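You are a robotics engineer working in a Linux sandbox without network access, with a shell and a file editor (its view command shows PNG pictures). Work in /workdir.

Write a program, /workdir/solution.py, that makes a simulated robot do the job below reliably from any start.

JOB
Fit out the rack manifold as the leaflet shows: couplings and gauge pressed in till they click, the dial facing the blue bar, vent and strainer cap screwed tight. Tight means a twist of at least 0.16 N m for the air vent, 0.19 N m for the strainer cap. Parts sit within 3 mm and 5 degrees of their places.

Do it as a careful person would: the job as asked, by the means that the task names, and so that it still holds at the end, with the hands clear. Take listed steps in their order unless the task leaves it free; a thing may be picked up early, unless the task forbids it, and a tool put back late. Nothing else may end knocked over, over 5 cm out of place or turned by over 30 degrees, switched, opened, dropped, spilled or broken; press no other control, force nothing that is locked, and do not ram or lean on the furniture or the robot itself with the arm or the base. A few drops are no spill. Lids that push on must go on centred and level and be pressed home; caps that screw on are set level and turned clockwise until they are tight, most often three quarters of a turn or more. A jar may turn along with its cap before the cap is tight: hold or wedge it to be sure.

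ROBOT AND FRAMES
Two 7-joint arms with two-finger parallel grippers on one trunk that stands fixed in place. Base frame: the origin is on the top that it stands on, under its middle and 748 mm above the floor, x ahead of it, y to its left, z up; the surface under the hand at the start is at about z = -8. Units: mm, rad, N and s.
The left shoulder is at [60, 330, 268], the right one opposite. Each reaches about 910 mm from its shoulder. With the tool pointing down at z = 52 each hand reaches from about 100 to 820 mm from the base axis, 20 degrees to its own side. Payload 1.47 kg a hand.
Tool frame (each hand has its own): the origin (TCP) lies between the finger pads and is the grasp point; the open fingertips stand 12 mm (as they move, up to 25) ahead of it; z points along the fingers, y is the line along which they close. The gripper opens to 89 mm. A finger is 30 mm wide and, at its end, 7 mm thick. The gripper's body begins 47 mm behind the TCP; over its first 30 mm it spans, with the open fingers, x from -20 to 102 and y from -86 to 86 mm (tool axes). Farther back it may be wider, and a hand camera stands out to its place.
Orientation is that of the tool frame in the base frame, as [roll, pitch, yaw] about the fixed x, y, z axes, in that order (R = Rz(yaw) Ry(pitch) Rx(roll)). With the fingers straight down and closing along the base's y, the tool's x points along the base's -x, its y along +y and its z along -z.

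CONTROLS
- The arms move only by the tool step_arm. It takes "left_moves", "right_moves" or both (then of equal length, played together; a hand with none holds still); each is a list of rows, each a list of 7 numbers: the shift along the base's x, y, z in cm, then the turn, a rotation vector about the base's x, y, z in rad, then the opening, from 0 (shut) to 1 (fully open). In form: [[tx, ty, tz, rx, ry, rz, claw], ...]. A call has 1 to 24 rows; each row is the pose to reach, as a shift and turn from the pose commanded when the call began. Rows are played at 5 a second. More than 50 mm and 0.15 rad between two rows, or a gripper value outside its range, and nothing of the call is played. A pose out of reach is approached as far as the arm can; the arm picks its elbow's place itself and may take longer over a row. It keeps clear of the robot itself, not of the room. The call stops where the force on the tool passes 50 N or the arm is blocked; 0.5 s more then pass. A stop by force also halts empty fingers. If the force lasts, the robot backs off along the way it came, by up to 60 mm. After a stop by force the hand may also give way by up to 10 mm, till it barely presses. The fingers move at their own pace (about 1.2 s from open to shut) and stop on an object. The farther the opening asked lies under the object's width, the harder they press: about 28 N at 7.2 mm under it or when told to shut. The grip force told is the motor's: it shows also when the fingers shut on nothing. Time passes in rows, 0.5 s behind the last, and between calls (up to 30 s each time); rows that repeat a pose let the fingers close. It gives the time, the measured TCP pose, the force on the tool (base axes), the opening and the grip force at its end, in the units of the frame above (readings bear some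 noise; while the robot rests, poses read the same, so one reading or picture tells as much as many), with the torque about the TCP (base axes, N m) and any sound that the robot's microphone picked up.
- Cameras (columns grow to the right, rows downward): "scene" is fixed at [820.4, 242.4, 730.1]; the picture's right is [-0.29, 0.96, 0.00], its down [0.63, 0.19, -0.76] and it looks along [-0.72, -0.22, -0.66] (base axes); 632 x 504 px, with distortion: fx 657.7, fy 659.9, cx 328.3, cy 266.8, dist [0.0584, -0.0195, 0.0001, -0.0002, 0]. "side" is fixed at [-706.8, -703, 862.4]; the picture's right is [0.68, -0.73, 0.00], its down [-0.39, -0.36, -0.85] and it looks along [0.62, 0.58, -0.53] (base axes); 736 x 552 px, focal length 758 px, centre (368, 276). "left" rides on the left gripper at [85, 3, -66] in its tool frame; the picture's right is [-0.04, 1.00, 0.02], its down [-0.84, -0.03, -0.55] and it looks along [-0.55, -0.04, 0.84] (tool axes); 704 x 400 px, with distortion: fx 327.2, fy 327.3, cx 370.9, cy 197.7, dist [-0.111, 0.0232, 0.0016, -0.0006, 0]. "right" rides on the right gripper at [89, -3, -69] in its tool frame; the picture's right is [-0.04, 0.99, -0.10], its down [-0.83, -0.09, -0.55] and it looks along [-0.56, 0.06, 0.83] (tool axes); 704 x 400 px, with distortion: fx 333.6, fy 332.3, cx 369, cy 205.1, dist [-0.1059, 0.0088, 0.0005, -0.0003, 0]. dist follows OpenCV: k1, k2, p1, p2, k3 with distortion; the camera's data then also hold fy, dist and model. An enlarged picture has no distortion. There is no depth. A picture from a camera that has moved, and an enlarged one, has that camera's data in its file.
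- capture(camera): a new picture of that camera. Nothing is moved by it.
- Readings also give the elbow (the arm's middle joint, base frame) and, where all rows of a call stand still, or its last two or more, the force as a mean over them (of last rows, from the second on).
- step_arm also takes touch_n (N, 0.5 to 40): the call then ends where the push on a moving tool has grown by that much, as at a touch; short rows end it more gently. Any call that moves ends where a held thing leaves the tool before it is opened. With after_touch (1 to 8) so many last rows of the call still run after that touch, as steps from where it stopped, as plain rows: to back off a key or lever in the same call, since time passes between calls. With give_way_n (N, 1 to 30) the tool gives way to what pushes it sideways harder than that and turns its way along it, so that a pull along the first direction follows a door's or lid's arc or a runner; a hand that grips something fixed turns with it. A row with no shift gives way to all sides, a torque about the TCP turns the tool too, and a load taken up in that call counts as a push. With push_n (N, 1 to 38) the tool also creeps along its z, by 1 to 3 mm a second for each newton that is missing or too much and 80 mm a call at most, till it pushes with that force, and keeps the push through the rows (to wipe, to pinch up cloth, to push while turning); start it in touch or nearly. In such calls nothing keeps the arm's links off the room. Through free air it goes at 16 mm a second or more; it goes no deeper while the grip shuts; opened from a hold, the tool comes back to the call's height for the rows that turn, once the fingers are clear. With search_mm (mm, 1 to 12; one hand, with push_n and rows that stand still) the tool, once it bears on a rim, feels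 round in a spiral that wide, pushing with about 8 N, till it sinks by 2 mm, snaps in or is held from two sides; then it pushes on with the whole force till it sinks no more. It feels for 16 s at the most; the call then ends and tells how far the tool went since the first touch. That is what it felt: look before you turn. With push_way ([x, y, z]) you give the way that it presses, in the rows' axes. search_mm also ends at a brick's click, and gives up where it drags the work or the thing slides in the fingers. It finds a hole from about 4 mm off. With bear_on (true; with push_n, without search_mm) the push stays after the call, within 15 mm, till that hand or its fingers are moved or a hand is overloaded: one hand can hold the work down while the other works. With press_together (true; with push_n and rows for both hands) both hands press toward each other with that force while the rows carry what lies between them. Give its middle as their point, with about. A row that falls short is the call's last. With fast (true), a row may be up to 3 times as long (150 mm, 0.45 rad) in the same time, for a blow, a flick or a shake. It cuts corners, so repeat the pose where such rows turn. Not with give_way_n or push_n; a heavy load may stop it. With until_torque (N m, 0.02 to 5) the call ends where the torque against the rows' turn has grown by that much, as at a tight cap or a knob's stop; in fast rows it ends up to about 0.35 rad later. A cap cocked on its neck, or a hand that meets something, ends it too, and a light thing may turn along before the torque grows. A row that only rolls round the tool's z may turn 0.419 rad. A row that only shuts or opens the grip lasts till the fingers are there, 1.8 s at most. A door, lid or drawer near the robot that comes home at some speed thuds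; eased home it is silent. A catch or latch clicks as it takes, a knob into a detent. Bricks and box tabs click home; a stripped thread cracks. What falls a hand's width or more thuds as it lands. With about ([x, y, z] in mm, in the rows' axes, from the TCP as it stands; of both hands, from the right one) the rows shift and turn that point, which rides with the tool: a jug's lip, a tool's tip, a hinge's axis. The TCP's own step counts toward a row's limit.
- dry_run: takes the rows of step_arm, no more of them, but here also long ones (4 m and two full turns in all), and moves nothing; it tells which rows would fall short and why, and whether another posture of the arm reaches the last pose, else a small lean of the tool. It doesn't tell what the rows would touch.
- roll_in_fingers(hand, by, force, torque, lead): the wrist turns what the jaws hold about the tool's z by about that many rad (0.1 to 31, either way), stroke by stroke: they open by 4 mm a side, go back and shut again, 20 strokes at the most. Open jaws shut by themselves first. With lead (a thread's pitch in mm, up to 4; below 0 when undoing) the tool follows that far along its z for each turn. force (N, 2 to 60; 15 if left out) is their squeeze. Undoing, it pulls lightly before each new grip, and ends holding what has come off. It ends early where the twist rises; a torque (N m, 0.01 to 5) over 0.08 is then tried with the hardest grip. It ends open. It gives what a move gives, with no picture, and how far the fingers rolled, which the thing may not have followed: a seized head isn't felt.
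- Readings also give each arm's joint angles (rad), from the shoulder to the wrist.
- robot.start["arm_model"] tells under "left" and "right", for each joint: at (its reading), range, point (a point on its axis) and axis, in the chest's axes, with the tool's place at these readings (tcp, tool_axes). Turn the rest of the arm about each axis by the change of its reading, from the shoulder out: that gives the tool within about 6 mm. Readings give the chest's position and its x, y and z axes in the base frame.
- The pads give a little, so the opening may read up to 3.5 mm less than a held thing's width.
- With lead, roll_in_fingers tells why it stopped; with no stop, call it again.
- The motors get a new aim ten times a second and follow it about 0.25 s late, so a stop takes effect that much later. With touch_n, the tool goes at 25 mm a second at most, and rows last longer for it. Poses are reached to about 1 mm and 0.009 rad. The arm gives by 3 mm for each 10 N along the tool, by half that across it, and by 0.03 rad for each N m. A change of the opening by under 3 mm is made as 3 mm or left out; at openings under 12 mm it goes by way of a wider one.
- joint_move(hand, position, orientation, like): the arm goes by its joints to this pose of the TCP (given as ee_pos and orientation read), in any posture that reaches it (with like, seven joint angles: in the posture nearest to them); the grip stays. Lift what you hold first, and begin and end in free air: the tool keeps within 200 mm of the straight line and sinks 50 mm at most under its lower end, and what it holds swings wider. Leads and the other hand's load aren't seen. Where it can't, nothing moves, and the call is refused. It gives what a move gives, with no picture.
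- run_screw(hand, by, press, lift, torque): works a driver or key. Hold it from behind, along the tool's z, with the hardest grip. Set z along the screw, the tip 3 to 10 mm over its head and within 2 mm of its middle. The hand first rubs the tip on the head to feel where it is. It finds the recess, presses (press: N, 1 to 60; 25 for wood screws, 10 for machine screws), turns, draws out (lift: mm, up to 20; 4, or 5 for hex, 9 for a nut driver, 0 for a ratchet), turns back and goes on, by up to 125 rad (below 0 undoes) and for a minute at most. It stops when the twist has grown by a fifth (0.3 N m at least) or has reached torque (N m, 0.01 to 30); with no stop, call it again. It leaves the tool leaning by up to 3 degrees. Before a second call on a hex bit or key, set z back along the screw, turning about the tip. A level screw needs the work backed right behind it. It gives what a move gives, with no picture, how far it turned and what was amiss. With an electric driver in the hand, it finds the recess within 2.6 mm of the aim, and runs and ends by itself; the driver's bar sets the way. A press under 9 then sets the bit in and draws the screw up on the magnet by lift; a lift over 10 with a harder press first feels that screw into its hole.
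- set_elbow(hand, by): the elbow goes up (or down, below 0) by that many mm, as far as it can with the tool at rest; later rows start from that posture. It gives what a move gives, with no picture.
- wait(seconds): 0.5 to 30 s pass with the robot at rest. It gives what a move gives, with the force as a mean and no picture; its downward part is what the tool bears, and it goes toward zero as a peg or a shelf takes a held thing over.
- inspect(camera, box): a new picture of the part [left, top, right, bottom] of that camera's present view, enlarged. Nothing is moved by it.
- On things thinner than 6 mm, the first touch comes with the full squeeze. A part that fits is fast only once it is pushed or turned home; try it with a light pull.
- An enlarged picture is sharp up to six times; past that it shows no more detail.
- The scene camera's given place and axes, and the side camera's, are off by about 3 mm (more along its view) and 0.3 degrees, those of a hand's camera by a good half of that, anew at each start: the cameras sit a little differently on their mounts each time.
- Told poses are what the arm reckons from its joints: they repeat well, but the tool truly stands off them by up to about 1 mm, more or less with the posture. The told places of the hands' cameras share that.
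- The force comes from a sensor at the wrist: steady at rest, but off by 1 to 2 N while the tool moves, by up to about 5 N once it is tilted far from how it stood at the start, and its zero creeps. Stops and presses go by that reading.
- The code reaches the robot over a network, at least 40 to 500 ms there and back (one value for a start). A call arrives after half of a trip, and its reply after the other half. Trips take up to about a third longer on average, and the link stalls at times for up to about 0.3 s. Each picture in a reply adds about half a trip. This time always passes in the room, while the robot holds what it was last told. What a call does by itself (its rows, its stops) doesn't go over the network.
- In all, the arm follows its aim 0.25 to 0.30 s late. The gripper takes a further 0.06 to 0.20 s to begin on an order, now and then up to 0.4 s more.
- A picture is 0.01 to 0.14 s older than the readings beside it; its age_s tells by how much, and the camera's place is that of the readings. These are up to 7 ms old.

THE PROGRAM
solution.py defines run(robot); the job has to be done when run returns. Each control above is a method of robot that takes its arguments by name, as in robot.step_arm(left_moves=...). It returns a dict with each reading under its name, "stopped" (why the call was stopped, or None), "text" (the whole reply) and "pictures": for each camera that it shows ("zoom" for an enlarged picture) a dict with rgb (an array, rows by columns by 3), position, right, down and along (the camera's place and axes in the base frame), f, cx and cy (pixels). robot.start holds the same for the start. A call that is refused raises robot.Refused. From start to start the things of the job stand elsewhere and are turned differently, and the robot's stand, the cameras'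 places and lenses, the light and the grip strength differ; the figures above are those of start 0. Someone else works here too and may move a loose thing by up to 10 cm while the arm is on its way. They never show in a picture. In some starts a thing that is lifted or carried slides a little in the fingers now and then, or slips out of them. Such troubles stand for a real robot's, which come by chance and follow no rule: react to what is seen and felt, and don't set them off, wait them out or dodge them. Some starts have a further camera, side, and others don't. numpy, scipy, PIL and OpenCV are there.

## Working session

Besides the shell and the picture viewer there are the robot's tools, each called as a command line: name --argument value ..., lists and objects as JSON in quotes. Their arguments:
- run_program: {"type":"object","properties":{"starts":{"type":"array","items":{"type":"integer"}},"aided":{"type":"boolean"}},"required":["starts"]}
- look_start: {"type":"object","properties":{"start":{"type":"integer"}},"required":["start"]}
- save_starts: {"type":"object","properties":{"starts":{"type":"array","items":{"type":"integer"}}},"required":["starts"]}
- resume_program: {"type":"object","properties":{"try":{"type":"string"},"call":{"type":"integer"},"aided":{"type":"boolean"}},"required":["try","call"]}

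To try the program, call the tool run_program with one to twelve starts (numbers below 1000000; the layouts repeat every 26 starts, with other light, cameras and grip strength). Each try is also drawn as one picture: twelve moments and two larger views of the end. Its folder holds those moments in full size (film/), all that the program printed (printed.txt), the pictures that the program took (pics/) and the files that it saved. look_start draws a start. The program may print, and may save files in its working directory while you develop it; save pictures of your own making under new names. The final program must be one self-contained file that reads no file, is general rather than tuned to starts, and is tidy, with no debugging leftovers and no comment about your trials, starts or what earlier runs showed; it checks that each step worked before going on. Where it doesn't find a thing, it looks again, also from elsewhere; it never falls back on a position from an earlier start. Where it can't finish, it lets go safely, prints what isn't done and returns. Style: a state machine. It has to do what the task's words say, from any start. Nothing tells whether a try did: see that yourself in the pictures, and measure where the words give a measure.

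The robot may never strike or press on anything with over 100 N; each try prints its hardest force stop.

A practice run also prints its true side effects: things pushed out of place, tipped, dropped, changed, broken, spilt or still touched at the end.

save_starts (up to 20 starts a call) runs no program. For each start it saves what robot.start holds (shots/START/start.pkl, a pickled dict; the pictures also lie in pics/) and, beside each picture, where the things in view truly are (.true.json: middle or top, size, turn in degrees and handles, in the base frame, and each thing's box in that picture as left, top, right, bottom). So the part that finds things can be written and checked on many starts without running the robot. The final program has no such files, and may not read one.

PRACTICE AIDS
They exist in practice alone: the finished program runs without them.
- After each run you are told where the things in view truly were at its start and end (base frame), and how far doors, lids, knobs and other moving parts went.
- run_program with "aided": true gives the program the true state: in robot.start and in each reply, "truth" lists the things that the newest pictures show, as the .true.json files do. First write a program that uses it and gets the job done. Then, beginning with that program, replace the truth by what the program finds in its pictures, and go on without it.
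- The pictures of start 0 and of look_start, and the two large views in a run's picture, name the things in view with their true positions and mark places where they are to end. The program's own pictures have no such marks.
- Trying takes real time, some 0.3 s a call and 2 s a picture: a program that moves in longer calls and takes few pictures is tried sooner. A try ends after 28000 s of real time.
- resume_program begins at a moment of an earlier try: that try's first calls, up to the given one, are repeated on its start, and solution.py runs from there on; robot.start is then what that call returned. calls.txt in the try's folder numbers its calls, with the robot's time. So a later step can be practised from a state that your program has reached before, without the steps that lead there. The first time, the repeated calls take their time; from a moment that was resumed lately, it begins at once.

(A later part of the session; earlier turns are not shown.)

```bash
cd /workdir && wc -l src/* && cat src/90_job.py
```

```text
    12 src/00_head.py
    58 src/05_dbg.py
   169 src/10_geometry.py
   167 src/20_arm.py
   158 src/30_view.py
   173 src/40_rig.py
   243 src/50_plan.py
   166 src/60_manifold.py
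   408 src/65_parts.py
   214 src/70_room.py
   391 src/75_grips.py
   199 src/80_survey.py
   311 src/85_hands.py
   263 src/90_job.py
  2932 total
# ----------------------------------------------------------------------------
# The job
# ----------------------------------------------------------------------------
MOST_ATTEMPTS = 20  # fresh plans and setbacks together, for each step


class Job:
    """A state machine: each state is a method that returns the next state."""

    def __init__(self, robot):
        self.rig = Rig(robot)
        self.room = Room(self.rig)
        self.scout = Scout(self.rig, self.room)
        self.tactics = Tactics(self.rig, self.room)
        self.handler = Handler(self.rig, self.room, self.scout)
        self.done = set()
        self.attempts = dict.fromkeys((None, *STEPS), 0)
        self.setbacks = {}  # the last one of each step
        self.port = None  # of the present step
        self.part = None  # that is being worked on
        self.is_home = False  # whether that part has clicked home already
        self.is_fast = False  # whether it has stayed in its port at a pull
        self.plan = None
        self.to_move_early = []

    def run(self):
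        state = self.survey
        while state:
            DBG.log("STATE", state.__name__, self.port)  #DBG
            try:
                state = state()
            except Setback as setback:
                DBG.log("SETBACK", type(setback).__name__, setback)  #DBG
                self.setbacks[self.port] = setback
                self.attempts[self.port] += 1
                hopeless = self.attempts[self.port] > MOST_ATTEMPTS + 4
                state = None if state == self.finish else self.finish if hopeless else self.recover
        for port in STEPS:
            if port not in self.done:
                print(f"Not done: {port} ({self.setbacks.get(port, 'not reached')})")

    def survey(self):
        for hand in HANDS:
            self.rig.jaws[hand] = 0
            self.rig.rise(hand, max(0, 380 - self.rig.height(hand)))
        self.scout.survey()
        return self.feel_bench

    def feel_bench(self):
        """Touches the bench with each hand, since pictures tell its height only roughly."""
        errors = []
        for hand in sorted(HANDS, key=self.rig.height):
            with suppress(NoWay):
                errors.append(self.handler.touch_bench(self.go(self.tactics.touches(hand))))
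        errors = [error for error in errors if error is not None]
        if errors:
            self.scout.calibrate(self.room.manifold.raised(np.mean(errors)), height_doubt=0.05)
        self.to_move_early = [part for part in self.room.loose if self.tactics.will_be_hemmed_in(part)]
        DBG.note("room", numbers=self.room.manifold.numbers, corr=self.rig.corrections, tones=self.rig.bench_tones)  #DBG
        return self.choose

    def choose(self):
        """Settles the next step, and the part and the grip for it."""
        DBG.checkpoint(self)  #DBG
        room = self.room
        ports = [port for port in STEPS if port not in self.done and self.attempts[port] < MOST_ATTEMPTS
                 and (port != "cap" or "strainer" in self.done)]
        if not ports:
            return self.finish
        self.port, self.is_home, self.is_fast = ports[0], False, False
        self.attempts[self.port] += 1
        if self.port in room.in_ports:
            self.part = room.in_ports[self.port]
            return self.fasten
        if not any(part.kind is STEPS[self.port] for part in room.loose):
            self.part = room.seated(self.port)
            return self.find
        self.plan = None
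        self.to_move_early += [part for part in room.loose if part.is_askew and part.kind is STEPS[self.port]]
        while self.to_move_early and not self.plan:
            part = self.to_move_early.pop()
            self.plan = self.tactics.relay(part) if part in room.loose else None
        self.plan = self.plan or self.tactics.plan_for(self.port)
        if not self.plan:
            self.part = next(part for part in room.loose if part.kind is STEPS[self.port])
            self.attempts[self.port] += MOST_ATTEMPTS // 5
            raise Misplaced(f"no hand can get at the {self.part.kind.name}")
        self.part = self.plan.part
        DBG.log("PLAN", self.part.kind.name, self.part.centre, self.part.rest, self.plan.pick.hand, self.plan.port, "cost", self.plan.cost, "z", self.plan.pick.grip.hold[:3, 2], "x", self.plan.pick.grip.hold[:3, 0], "open", self.plan.pick.opening)  #DBG
        return self.pick

    def find(self):
        """Looks for a part that is not where it was taken to be: in its port, around that place, then all over."""
        kind, room = self.part.kind, self.room
        room.forget(self.part)
        if kind is STEPS[self.port] and norm(self.part.centre - room.manifold.mouth(self.port)) < 120:
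            part = room.seated(self.port, heading(self.part.pose[:3, 0]))
            if self.scout.sees_in_port(part, self.port):
                self.part = room.in_ports[self.port] = part
                return self.retake
        if not self.scout.look_for(kind, self.part.centre):
            self.attempts[self.port] += MOST_ATTEMPTS // 3
            raise Setback(f"the {kind.name} was not found")
        return self.choose

    def pick(self):
        part, approach = self.part, self.plan.pick
        self.handler.go(approach)
        if not self.scout.sees(part, self.rig.look(approach.hand)):
            DBG.log("UNSEEN"); DBG.true_miss(part)  #DBG
            self.handler.withdraw()
            if not self.scout.sees_from_elsewhere(part):
                raise Misplaced(f"the {part.kind.name} is not where it was")
        DBG.true_miss(part)  #DBG
        pose = part.pose @ approach.grip.hold
        if norm((pose - approach.pose)[:3, 3]) > 8 or norm(turn_between(pose, approach.pose)) > 0.2:
            raise Setback(f"the {part.kind.name} has moved")
        if not self.handler.approach:
            self.handler.go(approach)
        self.handler.take(part, approach, exactly=bool(self.plan.port))
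        self.handler.withdraw()
        return self.insert if self.plan.port else self.put_down

    def retake(self):
        """Takes a part out of its port again to set it in anew, unless it stays there at a light pull."""
        part, handler = self.part, self.handler
        approach = self.go(self.tactics.grasps_in_port(part, 16))
        zero = handler.grasp_in_port(part, approach)
        self.is_fast = handler.stays_in(approach.hand, zero, part.centre)
        if self.is_fast:
            self.rig.set_jaws(approach.hand, approach.opening)
            handler.withdraw()
            return self.fasten
        handler.note_load(approach.hand, part, approach.grip)
        return self.insert if handler.withdraw(gently=True) else self.leave_in_port

    def put_down(self):
        """Lays the held part on a free place of the bench, from where it is easy to take."""
        load = self.handler.load
        rests, onward = self.tactics.rests(load.part, load.grip.rest)
        approach = self.go(self.tactics.put_downs(load.hand, load.part, load.grip, self.rig.joints(load.hand), rests, onward))
        self.handler.put_down(approach)
        self.part.pose = rests[approach.index].pose
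        self.room.loose.append(self.part)
        self.handler.withdraw()
        shown = not self.part.is_askew and self.scout.sees(self.part, self.rig.look(approach.hand))
        DBG.true_miss(self.part)  #DBG
        return self.choose if shown else self.find

    def insert(self):
        load = self.handler.load
        approach = self.go(self.tactics.insertions(load.hand, load.part, load.grip, self.port, self.rig.joints(load.hand)))
        self.handler.check_load()
        self.is_home = self.handler.set_in(approach, self.tactics.depth(load.part, load.grip))
        return self.leave_in_port

    def leave_in_port(self):
        if self.handler.load:
            self.handler.let_go()
        self.part = self.room.in_ports[self.port] = self.room.seated(self.port, heading(self.part.pose[:3, 0]))
        hand = self.handler.approach.hand  #DBG
        self.handler.withdraw()
        DBG.peek(self.rig, hand, self.part)  #DBG
        return self.fasten

    def fasten(self):
        kind = self.part.kind
        if self.is_home:
            return self.step_done
        return self.screw if kind.twist else self.face_dial if kind.head else self.press if kind.travel else self.seat

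    def seat(self):
        high = self.handler.seat(self.part, self.go(self.tactics.presses(self.part)))
        self.handler.withdraw()
        if high > 3:
            raise Misplaced(f"the {self.part.kind.name} stands {high:.0f} mm too high")
        return self.step_done

    def press(self):
        high = self.handler.press(self.part, self.go(self.tactics.presses(self.part)))
        self.handler.withdraw()
        if not (high < 3.5 if self.rig.clicked else self.is_fast and high < 2.2):
            raise Misplaced(f"the {self.part.kind.name} did not click home")
        return self.step_done

    def screw(self):
        def strokes(approach):
            return np.minimum(self.tactics.free_roll(approach, self.part), 2.2)

        approaches = [way for way in self.tactics.grasps_in_port(self.part, 10)[:10] if strokes(way).sum() > 0.4]
        approach = self.go(sorted(approaches, key=lambda way: way.cost + 6 / strokes(way).sum()))
        self.handler.screw(self.part, approach, *strokes(approach))
        self.handler.withdraw()
        return self.step_done

    def face_dial(self):
        """Sees on which face of the gauge the dial is, and turns that face toward the blue bar."""
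        part, handler = self.part, self.handler
        wanted = heading(-self.room.manifold.pose[:3, 1])
        for turns_made in range(5):
            if not self.scout.sees_dial_in_front(part):
                part.pose = turned(part.pose, np.pi * UP)
            angle = wrap(heading(part.pose[:3, 0]) - wanted)
            DBG.log("DIAL off", angle)  #DBG
            if turns_made and abs(angle) < 0.02:
                return self.press
            turns = self.tactics.turns_in_port(part, angle)
            approach = self.go([way for way, _ in turns])
            angle = next(possible for way, possible in turns if way is approach)
            handler.grasp_in_port(part, approach)
            handler.roll(approach.hand, angle + turn_between(approach.pose, self.rig.pose(approach.hand))[2], 0.15)
            facing = (self.rig.pose(approach.hand) @ inverse(approach.grip.hold))[:3, 0]
            part.pose = self.room.seated(self.port, heading(facing)).pose
            self.rig.set_jaws(approach.hand, approach.opening)
            handler.withdraw()
        raise Setback("the dial does not face the blue bar")

    def step_done(self):
        part = self.part
        part.pose = shifted(part.pose, -part.kind.travel * part.scale * UP)
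        DBG.peek(self.rig, min(HANDS, key=lambda hand: norm(self.rig.pose(hand)[:3, 3] - part.centre)), part)  #DBG
        self.done.add(self.port)
        return self.choose

    def recover(self):
        """Gets the hand clear after a setback."""
        handler = self.handler
        if not self.port:
            return self.survey if self.attempts[None] < 3 else self.finish
        lost = isinstance(self.setbacks[self.port], Misplaced)
        if handler.load and not handler.holds():
            handler.forget_load()
            lost = True
        if handler.approach:
            self.tactics.failed.append(handler.approach)
            if not handler.load:
                self.rig.set_jaws(handler.approach.hand, handler.approach.opening)
            if not handler.withdraw(gently=bool(handler.load)):
                return self.leave_in_port
        return self.put_down if handler.load else self.find if lost else self.choose

    def finish(self):
        """Sets down what may still be held, and takes both hands away."""
        if self.handler.load:
            self.handler.set_down_here()
        for hand in HANDS:
            self.scout.park(hand)
        return None

    def go(self, approaches):
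        """Brings a hand to the first of the approaches to which there is a clear way."""
        for approach in approaches[:5]:
            try:
                self.handler.go(approach)
            except NoWay:
                continue
            return approach
        raise NoWay("no hand can get there")


def run(robot):
    if 1: return DBG.main(Job(robot))  #DBG
    Job(robot).run()
```

```bash
cd /workdir && cat src/85_hands.py
```

```text
# ----------------------------------------------------------------------------
# Taking, setting and fastening
# ----------------------------------------------------------------------------
SQUEEZE = 12.0  # how far under a part's width the jaws are told to shut
LIGHT_PUSH = 6.0  # N
HARDEST_PRESS = 42.0  # N
THREAD_PITCH = 1.2
LEAST_THREAD = 0.4  # the share of its thread that a part has to run down before it gets tight
LARGEST_SLIP = 4.5


@dataclass
class Load:
    hand: str
    part: Part
    grip: Grip
    opening: float  # as it read when the part was taken


class Handler:
    """The movements near the parts. Each starts above its place, and `withdraw` leads back there."""

    def __init__(self, rig, room, scout):
        self.rig, self.room, self.scout = rig, room, scout
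        self.load = None
        self.approach = None

    def go(self, approach):
        rig, hand = self.rig, approach.hand
        self.approach = approach
        if self.load:
            balls = self.load.part.placed(inverse(self.load.grip.hold)).balls() + [0, 0, 0, 6]
            self.scout.go(hand, approach.posture, approach.above, balls)
            return
        planner = Planner(rig, hand, self.room.solids(), approach.opening)
        if abs(rig.jaws[hand] - approach.opening) > 0.5 and planner.gap(rig.joints(hand)[None])[0] > 3:
            rig.set_jaws(hand, approach.opening)
        self.scout.go(hand, approach.posture, approach.above)
        if abs(rig.opening(hand) - approach.opening) > 2:
            rig.set_jaws(hand, approach.opening)

    def withdraw(self, gently=False):
        """Lifts the hand straight up to where its approach began. Tells whether nothing held it back."""
        approach, self.approach = self.approach, None
        offset = (approach.above - self.rig.aim[approach.hand])[:3, 3]
        if norm(offset - offset[2] * approach.way_up) < 25 and offset[2] > 2:
            goal = shifted(self.rig.aim[approach.hand], offset[2] * approach.way_up)
            if not gently:
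                self.rig.move(approach.hand, goal, step=15)
            elif self.rig.glide(approach.hand, goal, step=2, touch_n=2 * LIGHT_PUSH):
                self.approach = approach
        return not self.approach

    def come_near(self, hand, goal, height, way_up=UP):
        """Comes down through what should be free air to `height` above a pose."""
        for stage, step in ((height + 12, 5), (height, 3)):
            for _ in range(3):
                before = self.rig.height(hand)
                if not self.rig.lower(hand, goal, stage * way_up, step):
                    break
                if before - self.rig.height(hand) < 2.5:
                    raise Misplaced(f"the {hand} hand met something on its way down")
                step = 1.5

    def feel_for(self, hand, goal, beyond):
        """Goes gently down to `beyond` under a pose. Gives the height above it of the first touch; or None."""
        zero = self.rig.force(hand)
        if not self.rig.lower(hand, goal, -beyond * UP, 1.0):
            return None
        return self.rig.height(hand) - goal[2, 3] + 0.1 * (self.rig.force(hand) - zero)[2]

    def touch_bench(self, approach):
        """Feels for the bench with the shut fingertips. Gives how much higher it is than was thought; or None."""
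        self.come_near(approach.hand, approach.pose, 6)
        error = self.feel_for(approach.hand, shifted(approach.pose, -BENCH_GAP * UP), 9.0)
        DBG.log("LEVEL error", approach.hand, approach.pose[:3, 3], error)  #DBG
        self.withdraw()
        return error

    def shut_on(self, hand, width):
        self.rig.set_jaws(hand, width - SQUEEZE)
        if not width - 5 < self.rig.opening(hand) < width + 3:
            raise Misplaced(f"the {hand} jaws read {self.rig.opening(hand):.0f} mm instead of {width:.0f} mm")

    def note_load(self, hand, part, grip):
        self.load = Load(hand, part, grip, self.rig.opening(hand))
        self.room.forget(part)
        self.room.carried.append(part)

    def held_part(self):
        """The held part, placed where the hand has it now."""
        self.load.part.pose = self.rig.pose(self.load.hand) @ inverse(self.load.grip.hold)
        return self.load.part

    def forget_load(self):
        self.room.forget(self.held_part())
        self.load = None

    def holds(self):
        """Whether the jaws still bear on something."""
        return self.rig.opening(self.load.hand) > self.rig.jaws[self.load.hand] + 2.5

    def check_jaws(self):
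        if not self.holds():
            raise Setback(f"the {self.load.part.kind.name} has slipped out")

    def check_load(self):
        """Makes sure, by the jaws and by the hand's camera, that the load sits as it should."""
        hand, part = self.load.hand, self.held_part()
        if abs(self.rig.opening(hand) - self.load.opening) > 3:
            raise Setback(f"the {part.kind.name} has slipped")
        view = self.rig.look(hand)
        slip = slip_seen(view, self.room.cover(view), part, self.rig.pose(hand))
        DBG.held(self, "slip %.1f" % slip)  #DBG
        if abs(slip) > LARGEST_SLIP:
            raise Setback(f"the {part.kind.name} sits {abs(slip):.0f} mm off in the fingers")

    def take(self, part, approach, exactly):
        """Shuts the jaws on a loose part. To take a lying one exactly, the fingertips first feel for the bench."""
        rig, hand, grip = self.rig, approach.hand, approach.grip
        goal = part.pose @ grip.hold
        rig.move(hand, shifted(goal, approach.lift))
        if exactly and part.rest == "lying":
            spare = part.centre[2] - self.room.bench + replace(grip, width=rig.opening(hand)).lowest(EX)
            self.come_near(hand, goal, 4 - spare)
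            error = self.feel_for(hand, shifted(goal, -spare * UP), 6.0)
            DBG.log("BENCH error", error)  #DBG
            rig.lower(hand, goal, (error or 0) * UP, 2)
        else:
            self.come_near(hand, goal, 0, approach.way_up)
        self.shut_on(hand, grip.width)
        DBG.log("TAKE miss", carry(inverse(goal), rig.pose(hand)[:3, 3]), "width", rig.opening(hand), grip.width)  #DBG
        self.note_load(hand, part, grip)

    def let_go(self):
        hand, opening = self.load.hand, self.rig.opening(self.load.hand)
        self.forget_load()
        self.rig.set_jaws(hand, opening + 3)
        self.rig.set_jaws(hand, max(opening + 7, self.approach.opening))

    def put_down(self, approach):
        hand = approach.hand
        for height, step in ((25, 5), (4, 2), (-4, 1)):
            self.rig.lower(hand, approach.pose, height * UP, step)
        self.let_go()

    def set_down_here(self):
        """Lowers the load till it touches whatever is under it, and lets go."""
        rig, hand = self.rig, self.load.hand
        self.forget_load()
        with suppress(Setback):
            rig.glide(hand, shifted(rig.aim[hand], (self.room.bench - rig.height(hand)) * UP), 4, touch_n=TOUCH)
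        rig.set_jaws(hand, rig.opening(hand) + 10)
        rig.rise(hand, LIFT)

    def sink(self, hand, goal, zero, push):
        """Lets the held part sink as far as a push takes it. Gives how far the hand stays above `goal`."""
        rig = self.rig
        for _ in range(8):
            self.check_jaws()
            rig.bear(hand, push, zero, self.held_part().at(0))
            short, borne = rig.height(hand) - goal[2, 3], (rig.force(hand) - zero)[2]
            DBG.log("SINK", short, rig.force(hand) - zero, (rig.pose(hand) - goal)[:2, 3])  #DBG
            if short < -4 or borne > push - 1.5:
                break
            if short > 8 and borne < TOUCH:
                rig.glide(hand, shifted(rig.aim[hand], -short * UP), 1.5, touch_n=TOUCH)
        self.check_jaws()
        return short

    def push_home(self, hand, zero, contact, pushes):
        """Bears down ever harder, till a click is heard."""
        for push in pushes:
            if not self.rig.clicked:
                self.rig.bear(hand, push, zero, contact)
                DBG.log("PUSH", push, self.rig.height(hand), self.rig.force(hand) - zero, self.rig.clicked)  #DBG
        self.rig.bear(hand, 15, zero, contact)
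        self.rig.bear(hand, TOUCH, zero, contact)

    def stays_in(self, hand, zero, contact):
        """Tries what the jaws hold with a light pull."""
        start = self.rig.aim[hand]
        self.rig.bear(hand, -LIGHT_PUSH, zero, contact)
        pull = (zero - self.rig.force(hand))[2]
        DBG.log("PULL", pull)  #DBG
        self.rig.glide(hand, start, step=2.5, rest=2)
        return pull > 0.4 * LIGHT_PUSH

    def set_in(self, approach, depth):
        """Leads the held part `depth` mm into the port under it. Tells whether it could also be clicked home."""
        rig, hand, goal, part = self.rig, approach.hand, approach.pose, self.load.part
        kind = part.kind
        self.come_near(hand, goal, depth + 8)
        self.check_load()
        zero, rig.clicked = rig.force(hand), False
        short = self.feel_for(hand, goal, 3.0)
        DBG.log("SET", kind.name, "depth", depth, "short", short, (rig.pose(hand) - goal)[:3, 3])  #DBG
        for reach in (4, 7) if kind.twist else (0, 4, 7):
            felt = reach and "sank" in rig.search(hand, reach, 8)
            for push in kind.entry_pushes:
                short = self.sink(hand, goal, zero, push)
                if short < 1:
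                    break
            DBG.log("ENTERED", reach, felt, short)  #DBG
            if short < (7 if felt else 1.2 if kind.twist else max(0.4 * depth, 3)):
                break
        else:
            raise Setback(f"the {kind.name} does not go into its port")
        foot = self.held_part().at(0)
        if kind in (RED, BLUE) and self.load.grip.lowest(UP) > (kind.entry + kind.travel) * part.scale + 5:
            self.push_home(hand, zero, foot, (14, 18, 22, 25, 26))
        rig.bear(hand, 1.0, zero, foot)
        return rig.clicked and kind in (RED, BLUE)

    def touch_top(self, part, approach):
        """Sets the shut fingertips on a part in its port. Gives the force that reads as none."""
        self.come_near(approach.hand, approach.pose, part.kind.entry + 2)
        zero = self.rig.force(approach.hand)
        high = self.feel_for(approach.hand, approach.pose, part.kind.travel * part.scale + 6)
        DBG.log("PRESS", part.kind.name, "high", high)  #DBG
        if high is None or high > 0.75 * part.kind.entry:
            raise Misplaced(f"the {part.kind.name} does not stand in its port")
        return zero

    def seat(self, part, approach):
        """Pushes a part lightly down its port. Gives how far its top is then above home."""
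        zero = self.touch_top(part, approach)
        for _ in range(8):
            self.rig.bear(approach.hand, LIGHT_PUSH, zero, part.at(part.kind.length))
            if (self.rig.force(approach.hand) - zero)[2] > LIGHT_PUSH - 1.5:
                break
        DBG.log("SEATED", self.rig.height(approach.hand) - approach.pose[2, 3])  #DBG
        return self.rig.height(approach.hand) - approach.pose[2, 3]

    def press(self, part, approach):
        """Presses a part down with the shut fingers till it clicks. Gives how far its top is then above home."""
        zero = self.touch_top(part, approach)
        pushes = *np.arange(10, HARDEST_PRESS, 4), *[HARDEST_PRESS] * 3
        self.push_home(approach.hand, zero, part.at(part.kind.length), pushes)
        high = self.rig.height(approach.hand) - approach.pose[2, 3] + part.kind.travel * part.scale
        DBG.log("PRESSED", high)  #DBG
        return high

    def grasp_in_port(self, part, approach):
        """Shuts the jaws on a part in its port, centred on it. Gives the force that reads as none."""
        rig, hand = self.rig, approach.hand
        self.come_near(hand, approach.pose, 0)
        zero = rig.force(hand)
        self.shut_on(hand, approach.grip.width)
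        rig.bear(hand, 2.0, zero, part.centre)
        return zero

    def roll(self, hand, angle, pace=0.3, sink=0.0, **options):
        """Turns the hand about its own axis, clockwise as seen from behind. Gives how far it got, and if it was stopped."""
        rig = self.rig
        start, before = rig.aim[hand], rig.pose(hand)
        shares = np.linspace(0, 1, int(abs(angle) / pace) + 2)[1:]
        poses = [start @ pose_of(turn(share * angle * UP), share * sink * UP) for share in shares]
        stopped = rig.follow(hand, poses + poses[-1:] * 2, **options)
        return angle / 2 + wrap(heading((inverse(before) @ rig.pose(hand))[:3, 0]) - angle / 2), stopped

    def tighten(self, hand, twist, slack, room_to_turn):
        """Turns on in small steps till the torque is well over `twist`. Gives how far it turned and the torque."""
        angle = torque = 0.0
        for _ in range(12):
            step = np.clip(1.6 * twist - torque, 0.03, 0.08)
            if torque > 1.5 * twist or angle + step > room_to_turn:
                break
            self.roll(hand, step, 0.02)
            angle, torque = angle + step, self.rig.torque(hand)[2] - slack
            DBG.log("TIGHTEN", angle, torque)  #DBG
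        return angle, torque

    def regrip(self, approach, angle):
        """Opens the jaws, turns the hand and shuts them again. Gives how far it turned and the torque that reads as none."""
        self.rig.set_jaws(approach.hand, approach.opening)
        gone, slack = self.roll(approach.hand, angle, 0.4)[0], self.rig.torque(approach.hand)[2]
        self.shut_on(approach.hand, approach.grip.width)
        return gone, slack

    def screw(self, part, approach, ahead, back):
        """Screws a part in, by strokes that keep within the given angles, till it takes its twist.

        One that gets tight too soon sits cocked, and is undone again.
        """
        rig, hand, kind = self.rig, approach.hand, part.kind
        lead = THREAD_PITCH / (2 * np.pi)
        slack = rig.torque(hand)[2]
        zero = self.grasp_in_port(part, approach)
        angle = total = torque = 0.0
        while torque < 1.2 * kind.twist:
            if total * lead > 2 * kind.travel:
                raise Misplaced(f"the {kind.name} turns without getting tight")
            if ahead - angle < min(0.8, (ahead + back) / 2):
                gone, slack = self.regrip(approach, -back - angle)
                angle += gone
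            if norm(rig.force(hand) - zero) > LIGHT_PUSH:
                rig.bear(hand, 2.0, zero, part.centre)
            stroke = ahead - angle
            gone, stopped = self.roll(hand, stroke, 0.2, stroke * lead, until_torque=0.6 * kind.twist)
            DBG.log("STROKE", gone, total + gone, rig.force(hand) - zero, rig.torque(hand)[2] - slack)  #DBG
            more, torque = self.tighten(hand, kind.twist, slack, stroke - gone) if stopped else (0, 0)
            angle, total = angle + gone + more, total + max(gone + more, 0.3)
        DBG.log("SCREWED", total, torque)  #DBG
        if total * lead < LEAST_THREAD * kind.travel:
            while total > -np.pi:
                angle += self.regrip(approach, ahead - angle)[0]
                gone = self.roll(hand, -back - angle, 0.2, (-back - angle) * lead)[0]
                angle, total = angle + gone, total + min(gone, -0.3)
            raise Misplaced(f"the {kind.name} got tight too soon")
        rig.set_jaws(hand, approach.opening)
```

```bash
cd /workdir && cat src/80_survey.py src/00_head.py src/05_dbg.py; cat tools/build.py tools/sum.sh tools/ed.py
```

```text
# ----------------------------------------------------------------------------
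# Looking about
# ----------------------------------------------------------------------------
FEWEST_DIAL_MARKS = 0.04
MOST_TRACES = 6  # that are examined in one search


class Misplaced(Setback):
    """A part is not where it was taken to be."""


class Scout:
    """Moves the arms, one at a time, and looks with their cameras."""

    def __init__(self, rig, room):
        self.rig, self.room = rig, room
        self.views = []  # of the survey

    def park(self, hand):
        posture = park_posture(self.rig.arms[hand])
        place = self.rig.arms[hand].chain(posture[None])[2][0, :3, 3]
        if norm(self.rig.pose(hand)[:3, 3] - place) > 30:
            Planner(self.rig, hand, self.room.solids()).travel(posture)

    def go(self, hand, posture, pose, load=None):
        """Brings one hand to a pose, with the other arm out of the way."""
        self.park(other(hand))
        hazard = None if load is None else self.room.hazard
        Planner(self.rig, hand, self.room.solids(), load=load, hazard=hazard).travel(posture, pose)

    def look_at(self, target, distance, sights, hands=HANDS, rights=None):
        """A picture of a place, taken from the earliest of the directions `sights` that is easy to reach; or None."""
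        rights = [level(angle) for angle in around(8)] if rights is None else rights
        cameras = np.array([pose_of(axes_from(-sight, right), target + distance * unit(sight))
                            for sight in sights for right in rights])
        options = []
        for hand in hands:
            planner = Planner(self.rig, hand, self.room.solids(), other_parked=True)
            poses = cameras @ inverse(self.rig.mounts[hand])
            index, postures, cost = planner.reach(poses)
            cost += 2 * (index // len(rights)) / len(sights)
            options += [(cost[k], hand, postures[k], poses[index[k]]) for k in np.argsort(cost)[:2]]
        for _, hand, posture, pose in sorted(options, key=lambda option: option[0]):
            try:
                self.go(hand, posture, pose)
            except NoWay:
                continue
            return self.rig.look(hand)
        return None

    def look_down(self, target, distance, hands=HANDS):
        inward = -unit(target * [1, 1, 0])
        return self.look_at(target, distance, [UP + lean * inward for lean in (0, -0.3, 0.3, 0.7)], hands)

    def look_from(self, side, target, distance):
        return self.look_at(target, distance, [UP + lean * level(side) for lean in (0.6, 0.35)])

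    def sees(self, part, view):
        """Whether a picture shows a loose part; if so, and if it rests plainly, its pose is taken from the picture."""
        if not view:
            return False
        sights = [(view, self.room.cover(view, []))]
        if part.is_askew:
            return (support(part, sights)[1] or 0) > 0.6
        part.doubt = np.inf
        if part not in self.room.take_in([view], part.kind):
            return False
        if part.kind is CAP and (part.rest == "lying" or is_reversed(part, sights)):
            raise Misplaced(f"the {part.kind.name} does not stand on its rim")
        return True

    def sees_from_elsewhere(self, part):
        """Whether a look from above or from some side shows a loose part."""
        for side in (None, *(self.room.manifold.numbers[3] + around(4))):
            if part not in self.room.loose:
                break
            if self.sees(part, self.look_down(part.centre, 230) if side is None else self.look_from(side, part.centre, 250)):
                return True
        return False

    def examine(self, kind, place):
        """Looks from all sides at a place where a lacking part may be. Gives the part, or None."""
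        target = place + 30 * UP
        views = [self.look_from(side, target, 230) for side in self.room.manifold.numbers[3] + around(4)]
        views = [view for view in views + [self.look_down(target, 230)] if view]
        return self.room.note_stray(kind, place, views) if views else None

    def look_for(self, kind, place):
        """Looks for a lacking part, first around a place and then all over the bench. Tells whether it was found."""
        room = self.room
        place, lacking, examined = np.r_[place[:2], room.bench], room.lacking(kind), []
        looks = [(place, 330, None), (place, 520, None)]
        looks += [(place, 280, angle) for angle in room.manifold.numbers[3] + around(4)]
        looks += [(room.manifold.at([u, v, 0]), 380, None) for v in (-130, 130) for u in (-420, -140, 140, 420)]
        looks += [(np.array([x, y, room.bench]), 520, None) for y in (-600, 0, 600) for x in (550, 100)]
        for target, distance, side in looks if lacking else ():
            view = self.look_down(target, distance) if side is None else self.look_from(side, target, distance)
            if not view:
                continue
            known = list(room.loose)
            spotted = [part for part in room.take_in([view], kind) if part.kind is kind and part not in known]
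            traces = sorted(room.traces_of(kind, view), key=lambda trace: norm(trace - place))
            for part in spotted:
                room.forget(part)
            for rank, spot in enumerate([np.r_[part.centre[:2], room.bench] for part in spotted] + traces):
                visits = sum(norm(spot - earlier) < 45 for earlier in examined)
                if visits < 2 if rank < len(spotted) else not visits and len(examined) < MOST_TRACES:
                    examined.append(spot)
                    self.examine(kind, spot)
                if room.lacking(kind) < lacking:
                    break
            if room.lacking(kind) < lacking:
                return True
        return not lacking

    def sees_in_port(self, part, port):
        """Whether a look from above shows a part standing in its port."""
        view = self.look_down(part.centre, 210)
        # From above, the gauge is as grey as the bar under it; only the open mouth tells that it is missing.
        if not view or (part.kind is GAUGE and see_mouth(view, self.room.manifold, port) is not None):
            return False
        DBG.log("IN PORT", patch_for(view, self.room.cover(view), part, 1.0).judge(part))  #DBG
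        return patch_for(view, self.room.cover(view), part, 1.0).judge(part)[1] > 0.4

    def sees_dial_in_front(self, gauge):
        """Whether the dial is on the face that the gauge's x points to, rather than on the other."""
        marks = {}
        for side in (1, -1):
            sights = [turn(aside * UP) @ gauge.pose[:3, 0] * side + rise * UP for rise in (0.8, 1.1, 1.5)
                      for aside in (0, -0.35, 0.35)]
            view = self.look_at(gauge.at(gauge.kind.head[0]), 190, sights)
            if view:
                marks[side] = dial_marks(view, gauge)
                DBG.log("DIAL marks", side, marks[side]); DBG.true_miss(gauge); DBG.note("dial", pose=gauge.pose, side=side)  #DBG
                if marks[side] > 2 * FEWEST_DIAL_MARKS:
                    break
        if not marks:
            raise Setback("no hand gets a look at the dial")
        return marks.get(1, FEWEST_DIAL_MARKS) > marks.get(-1, FEWEST_DIAL_MARKS)

    def first_views(self):
        """Pictures in which the manifold may show: from where the cameras stand, then from all around."""
        yield from (self.rig.look(camera) for camera in self.rig.lenses)
        for angle, radius in ((-0.5, 380), (0.5, 380), (0, 600), (-1.0, 600), (1.0, 600), (-1.6, 600), (1.6, 600)):
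            view = self.look_down(radius * level(angle), 540)
            if view:
                yield view

    def calibrate(self, manifold, glimpses=None, height_doubt=20.0):
        """Settles the manifold's place, and each camera's seat and colour cast, by the pictures of the survey."""
        rig, views = self.rig, self.views
        manifold, corrections = adjust(manifold, views, glimpses or {}, height_doubt)
        self.room.set_manifold(manifold)
        rig.corrections.update(corrections)
        around_it = manifold.at(lattice([-450, -200], [450, 120], 12, 0)).reshape(-1, 3)
        for camera in corrections:
            rig.bench_tones[camera] = bench_tones([view for view in views if view.camera == camera], around_it)
        for view in views:
            view.bench_tones = rig.bench_tones[view.camera]
        DBG.log("manifold", manifold.numbers * [1, 1, 1, 57.3, 100], {c: k[:3, 3] for c, k in corrections.items()})  #DBG

    def take_overviews(self):
        """Finds the manifold, and takes pictures from high above along it."""
        room, guesses = self.room, {}
        for view in self.first_views():
            guesses[view] = find_manifold(view, room.bench)
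            scores = sorted(score for _, score in guesses.values())
            if len(scores) >= len(self.rig.lenses) and scores[-1] > (8.5 if scores[-2] > 7 else 10.3):
                break
        rough, score = max(guesses.values(), key=lambda guess: guess[1])
        if score <= 7:
            raise Setback("the manifold was not found")
        for stop in sorted(rough.at([(u, 0, 0) for u in (-370, -125, 125, 370)]), key=lambda stop: stop[1]):
            view = self.look_down(stop, 540, [HANDS[int(stop[1] < 0)]])
            if view:
                guesses[view] = find_manifold(view, room.bench)
        for view, (guess, score) in guesses.items(): DBG.log("view", view.camera, score, guess and guess.numbers)  #DBG
        best = max(guesses.values(), key=lambda guess: guess[1])[0]
        self.views = list(guesses)
        self.calibrate(best, {view: guess for view, (guess, score) in guesses.items()
                              if score > 7 and norm(guess.mouth("vent") - best.mouth("vent")) < 25})

    def survey(self):
        """Finds the manifold, the leaflet and the parts, and calibrates the cameras on the manifold's ports."""
        room = self.room
        self.take_overviews()
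        for view in self.views:
            if view.camera in HANDS:
                room.map_bench(view, room.cover(view))
        room.find_leaflet()
        room.map_unknown()
        for hand in sorted(HANDS, key=lambda hand: hand != self.views[-1].camera):
            for angle, u in zip(room.manifold.numbers[3] + around(4) + np.pi / 4, (-30, 70, -30, 70)):
                out = level(angle)
                view = self.look_at(room.manifold.at([u, 0, 60]), 230, [UP + lean * out for lean in (0.45, 0.2, 0)],
                                    [hand], [np.cross(out, UP)])
                self.views += [view] if view else []
        self.calibrate(room.manifold)
        room.take_in([view for view in self.views if view.camera in HANDS])
from contextlib import suppress
from copy import copy
from dataclasses import dataclass, replace
from functools import cached_property

import cv2
import numpy as np
from scipy import ndimage
from scipy.optimize import least_squares
from scipy.sparse.csgraph import dijkstra
from scipy.spatial.transform import Rotation

import pickle as _pickle, time as _time
np.set_printoptions(suppress=True, linewidth=200, precision=2)
class DBG:
    views = []; notes = []; t0 = _time.time(); rig = None; n = 0; f = None; truth = {}; off = False
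    @classmethod
    def log(c, *a):
        if c.off: return print(*a) if c.off in ('print','all') else None
        if c.f is None: c.f = open('log.txt', 'w')
        print('[%d %.0fs cpu%.0f real%.0f]' % (c.n, c.rig.readings['time'] if c.rig else 0, _time.process_time(), _time.time() - c.t0), *[round(float(x), 2) if isinstance(x, (float, np.floating)) else x for x in a], file=c.f, flush=True)
    @classmethod
    def call(c, rig, control, args, r):
        c.rig = rig; c.n += 1
        if 'truth' in r: c.truth = r['truth']
        if control in ('capture', 'inspect'): return
        h = args.get('hand') or ('left' if 'left_moves' in args else 'right')
        ex = {k: v for k, v in r.items() if not k.startswith(('stopped', 'text', 'time', 'truth', 'pictures', 'chest', 'arm_model', 'left_', 'right_')) and 'joints allow' not in k and 'stops so' not in k}
        op = {k: v for k, v in args.items() if k not in ('hand', 'left_moves', 'right_moves', 'position', 'orientation', 'like')}
        if control == 'dry_run': return c.log('  . dry', ex)
        c.log('  .', control[:5], h[0], op or '', r[h + '_ee_pos'], 'F', r[h + '_force'], 'T', r[h + '_ft_torque'], 'w', r[h + '_width'], r[h + '_gripper_force'], 'q', np.round(r[h + '_joint angles'], 2), (r['stopped'] or '')[:130], ex or '')
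    @classmethod
    def view(c, v):
        v.n = c.n; c.views.append(dict(png=cv2.imencode(".png", v.rgb)[1], focal=v.focal, middle=v.middle, distortion=v.distortion, n=c.n, camera=v.camera, pose=v.pose.copy(), told=v.told, balls=v.robot_balls.astype(np.float32), truth=c.truth))
    @classmethod
    def note(c, tag, **k): c.notes.append(dict(tag=tag, n=c.n, **k))
    @classmethod
    def dump(c): _pickle.dump(dict(views=c.views, notes=c.notes), open('dbg.pkl', 'wb'))


    NAME = {'red coupling': 'red port coupling', 'blue coupling': 'blue port coupling', 'air vent': 'air vent', 'strainer': 'mesh strainer', 'strainer cap': 'strainer cap', 'gauge': 'push-in gauge'}
    @classmethod
    def true_miss(c, part, tag='TRUE', axes=None):
        ts = [t for t in (c.truth or []) if t['name'] == c.NAME[part.kind.name]]
        if not ts: return c.log(tag, part.kind.name, part.centre)
        t = min(ts, key=lambda t: np.linalg.norm(t['centre'] - part.centre)); d = t['centre'] - part.centre
        c.log(tag, part.kind.name, 'true-model', d.round(1), '' if axes is None else (d @ axes).round(1), 'tilt', t['tilt'], 'yaw', t['yaw'], 'model yaw %.0f' % np.degrees(np.arctan2(part.pose[1, 0], part.pose[0, 0])), 'foot/top', (np.array(t['foot_top_z']) - [part.at(0)[2], part.at(part.kind.length)[2]]).round(1))
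    @classmethod
    def held(c, H, tag):
        p = H.held_part(); T = H.rig.pose(H.load.hand)
        c.note('held', what=tag, pose=p.pose.copy(), tool=T, kind=p.kind.name, ports={k: q.pose.copy() for k, q in H.room.in_ports.items()})
        c.true_miss(p, 'HELD ' + tag, T[:3, :3])
    @classmethod
    def peek(c, rig, hand, part):
        if c.truth: rig.look(hand); c.true_miss(part)
    @classmethod
    def checkpoint(c, job):
        K = list(dict.fromkeys(STEPS.values())); r = job.room
        c.note('check', time=job.rig.readings['time'], numbers=r.manifold.numbers, bare=np.packbits(r.bare), leaflet=[b.__dict__ for b in r.leaflet], loose=[(K.index(p.kind), p.pose) for p in r.loose], ports={k: p.pose for k, p in r.in_ports.items()}, done=set(job.done), corr=dict(job.rig.corrections), tones=dict(job.rig.bench_tones), aim=dict(job.rig.aim), jaws=dict(job.rig.jaws))
    resume = None; skip = ()
    @classmethod
    def main(c, job):
        if c.resume:
            d = c.resume; K = list(dict.fromkeys(STEPS.values())); r = job.room; r.set_manifold(Manifold(*d['numbers'])); r.bare = np.unpackbits(d['bare'])[:r.bare.size].reshape(r.bare.shape) > 0
            for b in d['leaflet']: B = Box.__new__(Box); B.__dict__.update(b); r.leaflet.append(B)
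            r.loose = [Part(K[k], r.manifold.scale, p) for k, p in d['loose']]; r.in_ports = {k: Part(STEPS[k], r.manifold.scale, p) for k, p in d['ports'].items()}; r.map_unknown()
            job.done = d['done']; job.rig.corrections.update(d['corr']); job.rig.bench_tones.update(d['tones']); job.rig.aim = d['aim']; job.rig.jaws = d['jaws']; job.survey = job.choose
        job.done |= set(c.skip)
        try: job.run()
        finally: c.dump()
"""python3 tools/build.py [--final] [--upto NN] [--out file] [extra files]"""
import sys,glob,re,os
a=sys.argv[1:]; final='--final' in a; upto=99; out='/workdir/solution.py'
if final: a.remove('--final')
if '--upto' in a: i=a.index('--upto'); upto=int(a[i+1]); del a[i:i+2]
if '--out' in a: i=a.index('--out'); out=a[i+1]; del a[i:i+2]
txt=''
for f in sorted(glob.glob('/workdir/src/*.py')):
    if int(os.path.basename(f)[:2])>upto or (final and 'dbg' in f): continue
    txt+=open(f).read().rstrip('\n')+'\n\n\n'
for f in a: txt+=open(f).read()+'\n\n'
if final: txt=''.join(l for l in txt.splitlines(True) if not l.rstrip().endswith('#DBG'))
open(out,'w').write(txt.rstrip('\n')+'\n')
compile(txt,out,'exec')
# sum.sh RUNPREFIX : setbacks etc. of each try
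for d in /workdir/runs/$1*; do echo "== $(basename $d) $(tail -1 $d/log.txt | cut -d']' -f1) refused $(grep -c '\] refused' $d/log.txt)"; grep -h 'SETBACK\|UNSEEN' $d/log.txt | sed 's/ cpu[0-9]* real[0-9]*//' | cut -c1-130 | head -${2:-10}; done
def sub(f,a,b,n=1):
    import glob
    p=glob.glob('/workdir/src/%s*.py'%f)[0]; s=open(p).read(); assert s.count(a)>=1,(f,a); assert n!=1 or s.count(a)==1,('many',f,a); open(p,'w').write(s.replace(a,b))
def between(f,a,z,b):
    import glob
    p=glob.glob('/workdir/src/%s*.py'%f)[0]; s=open(p).read(); i=s.index(a); j=s.index(z,i+1) if z else len(s); open(p,'w').write(s[:i]+b+s[j:])
```

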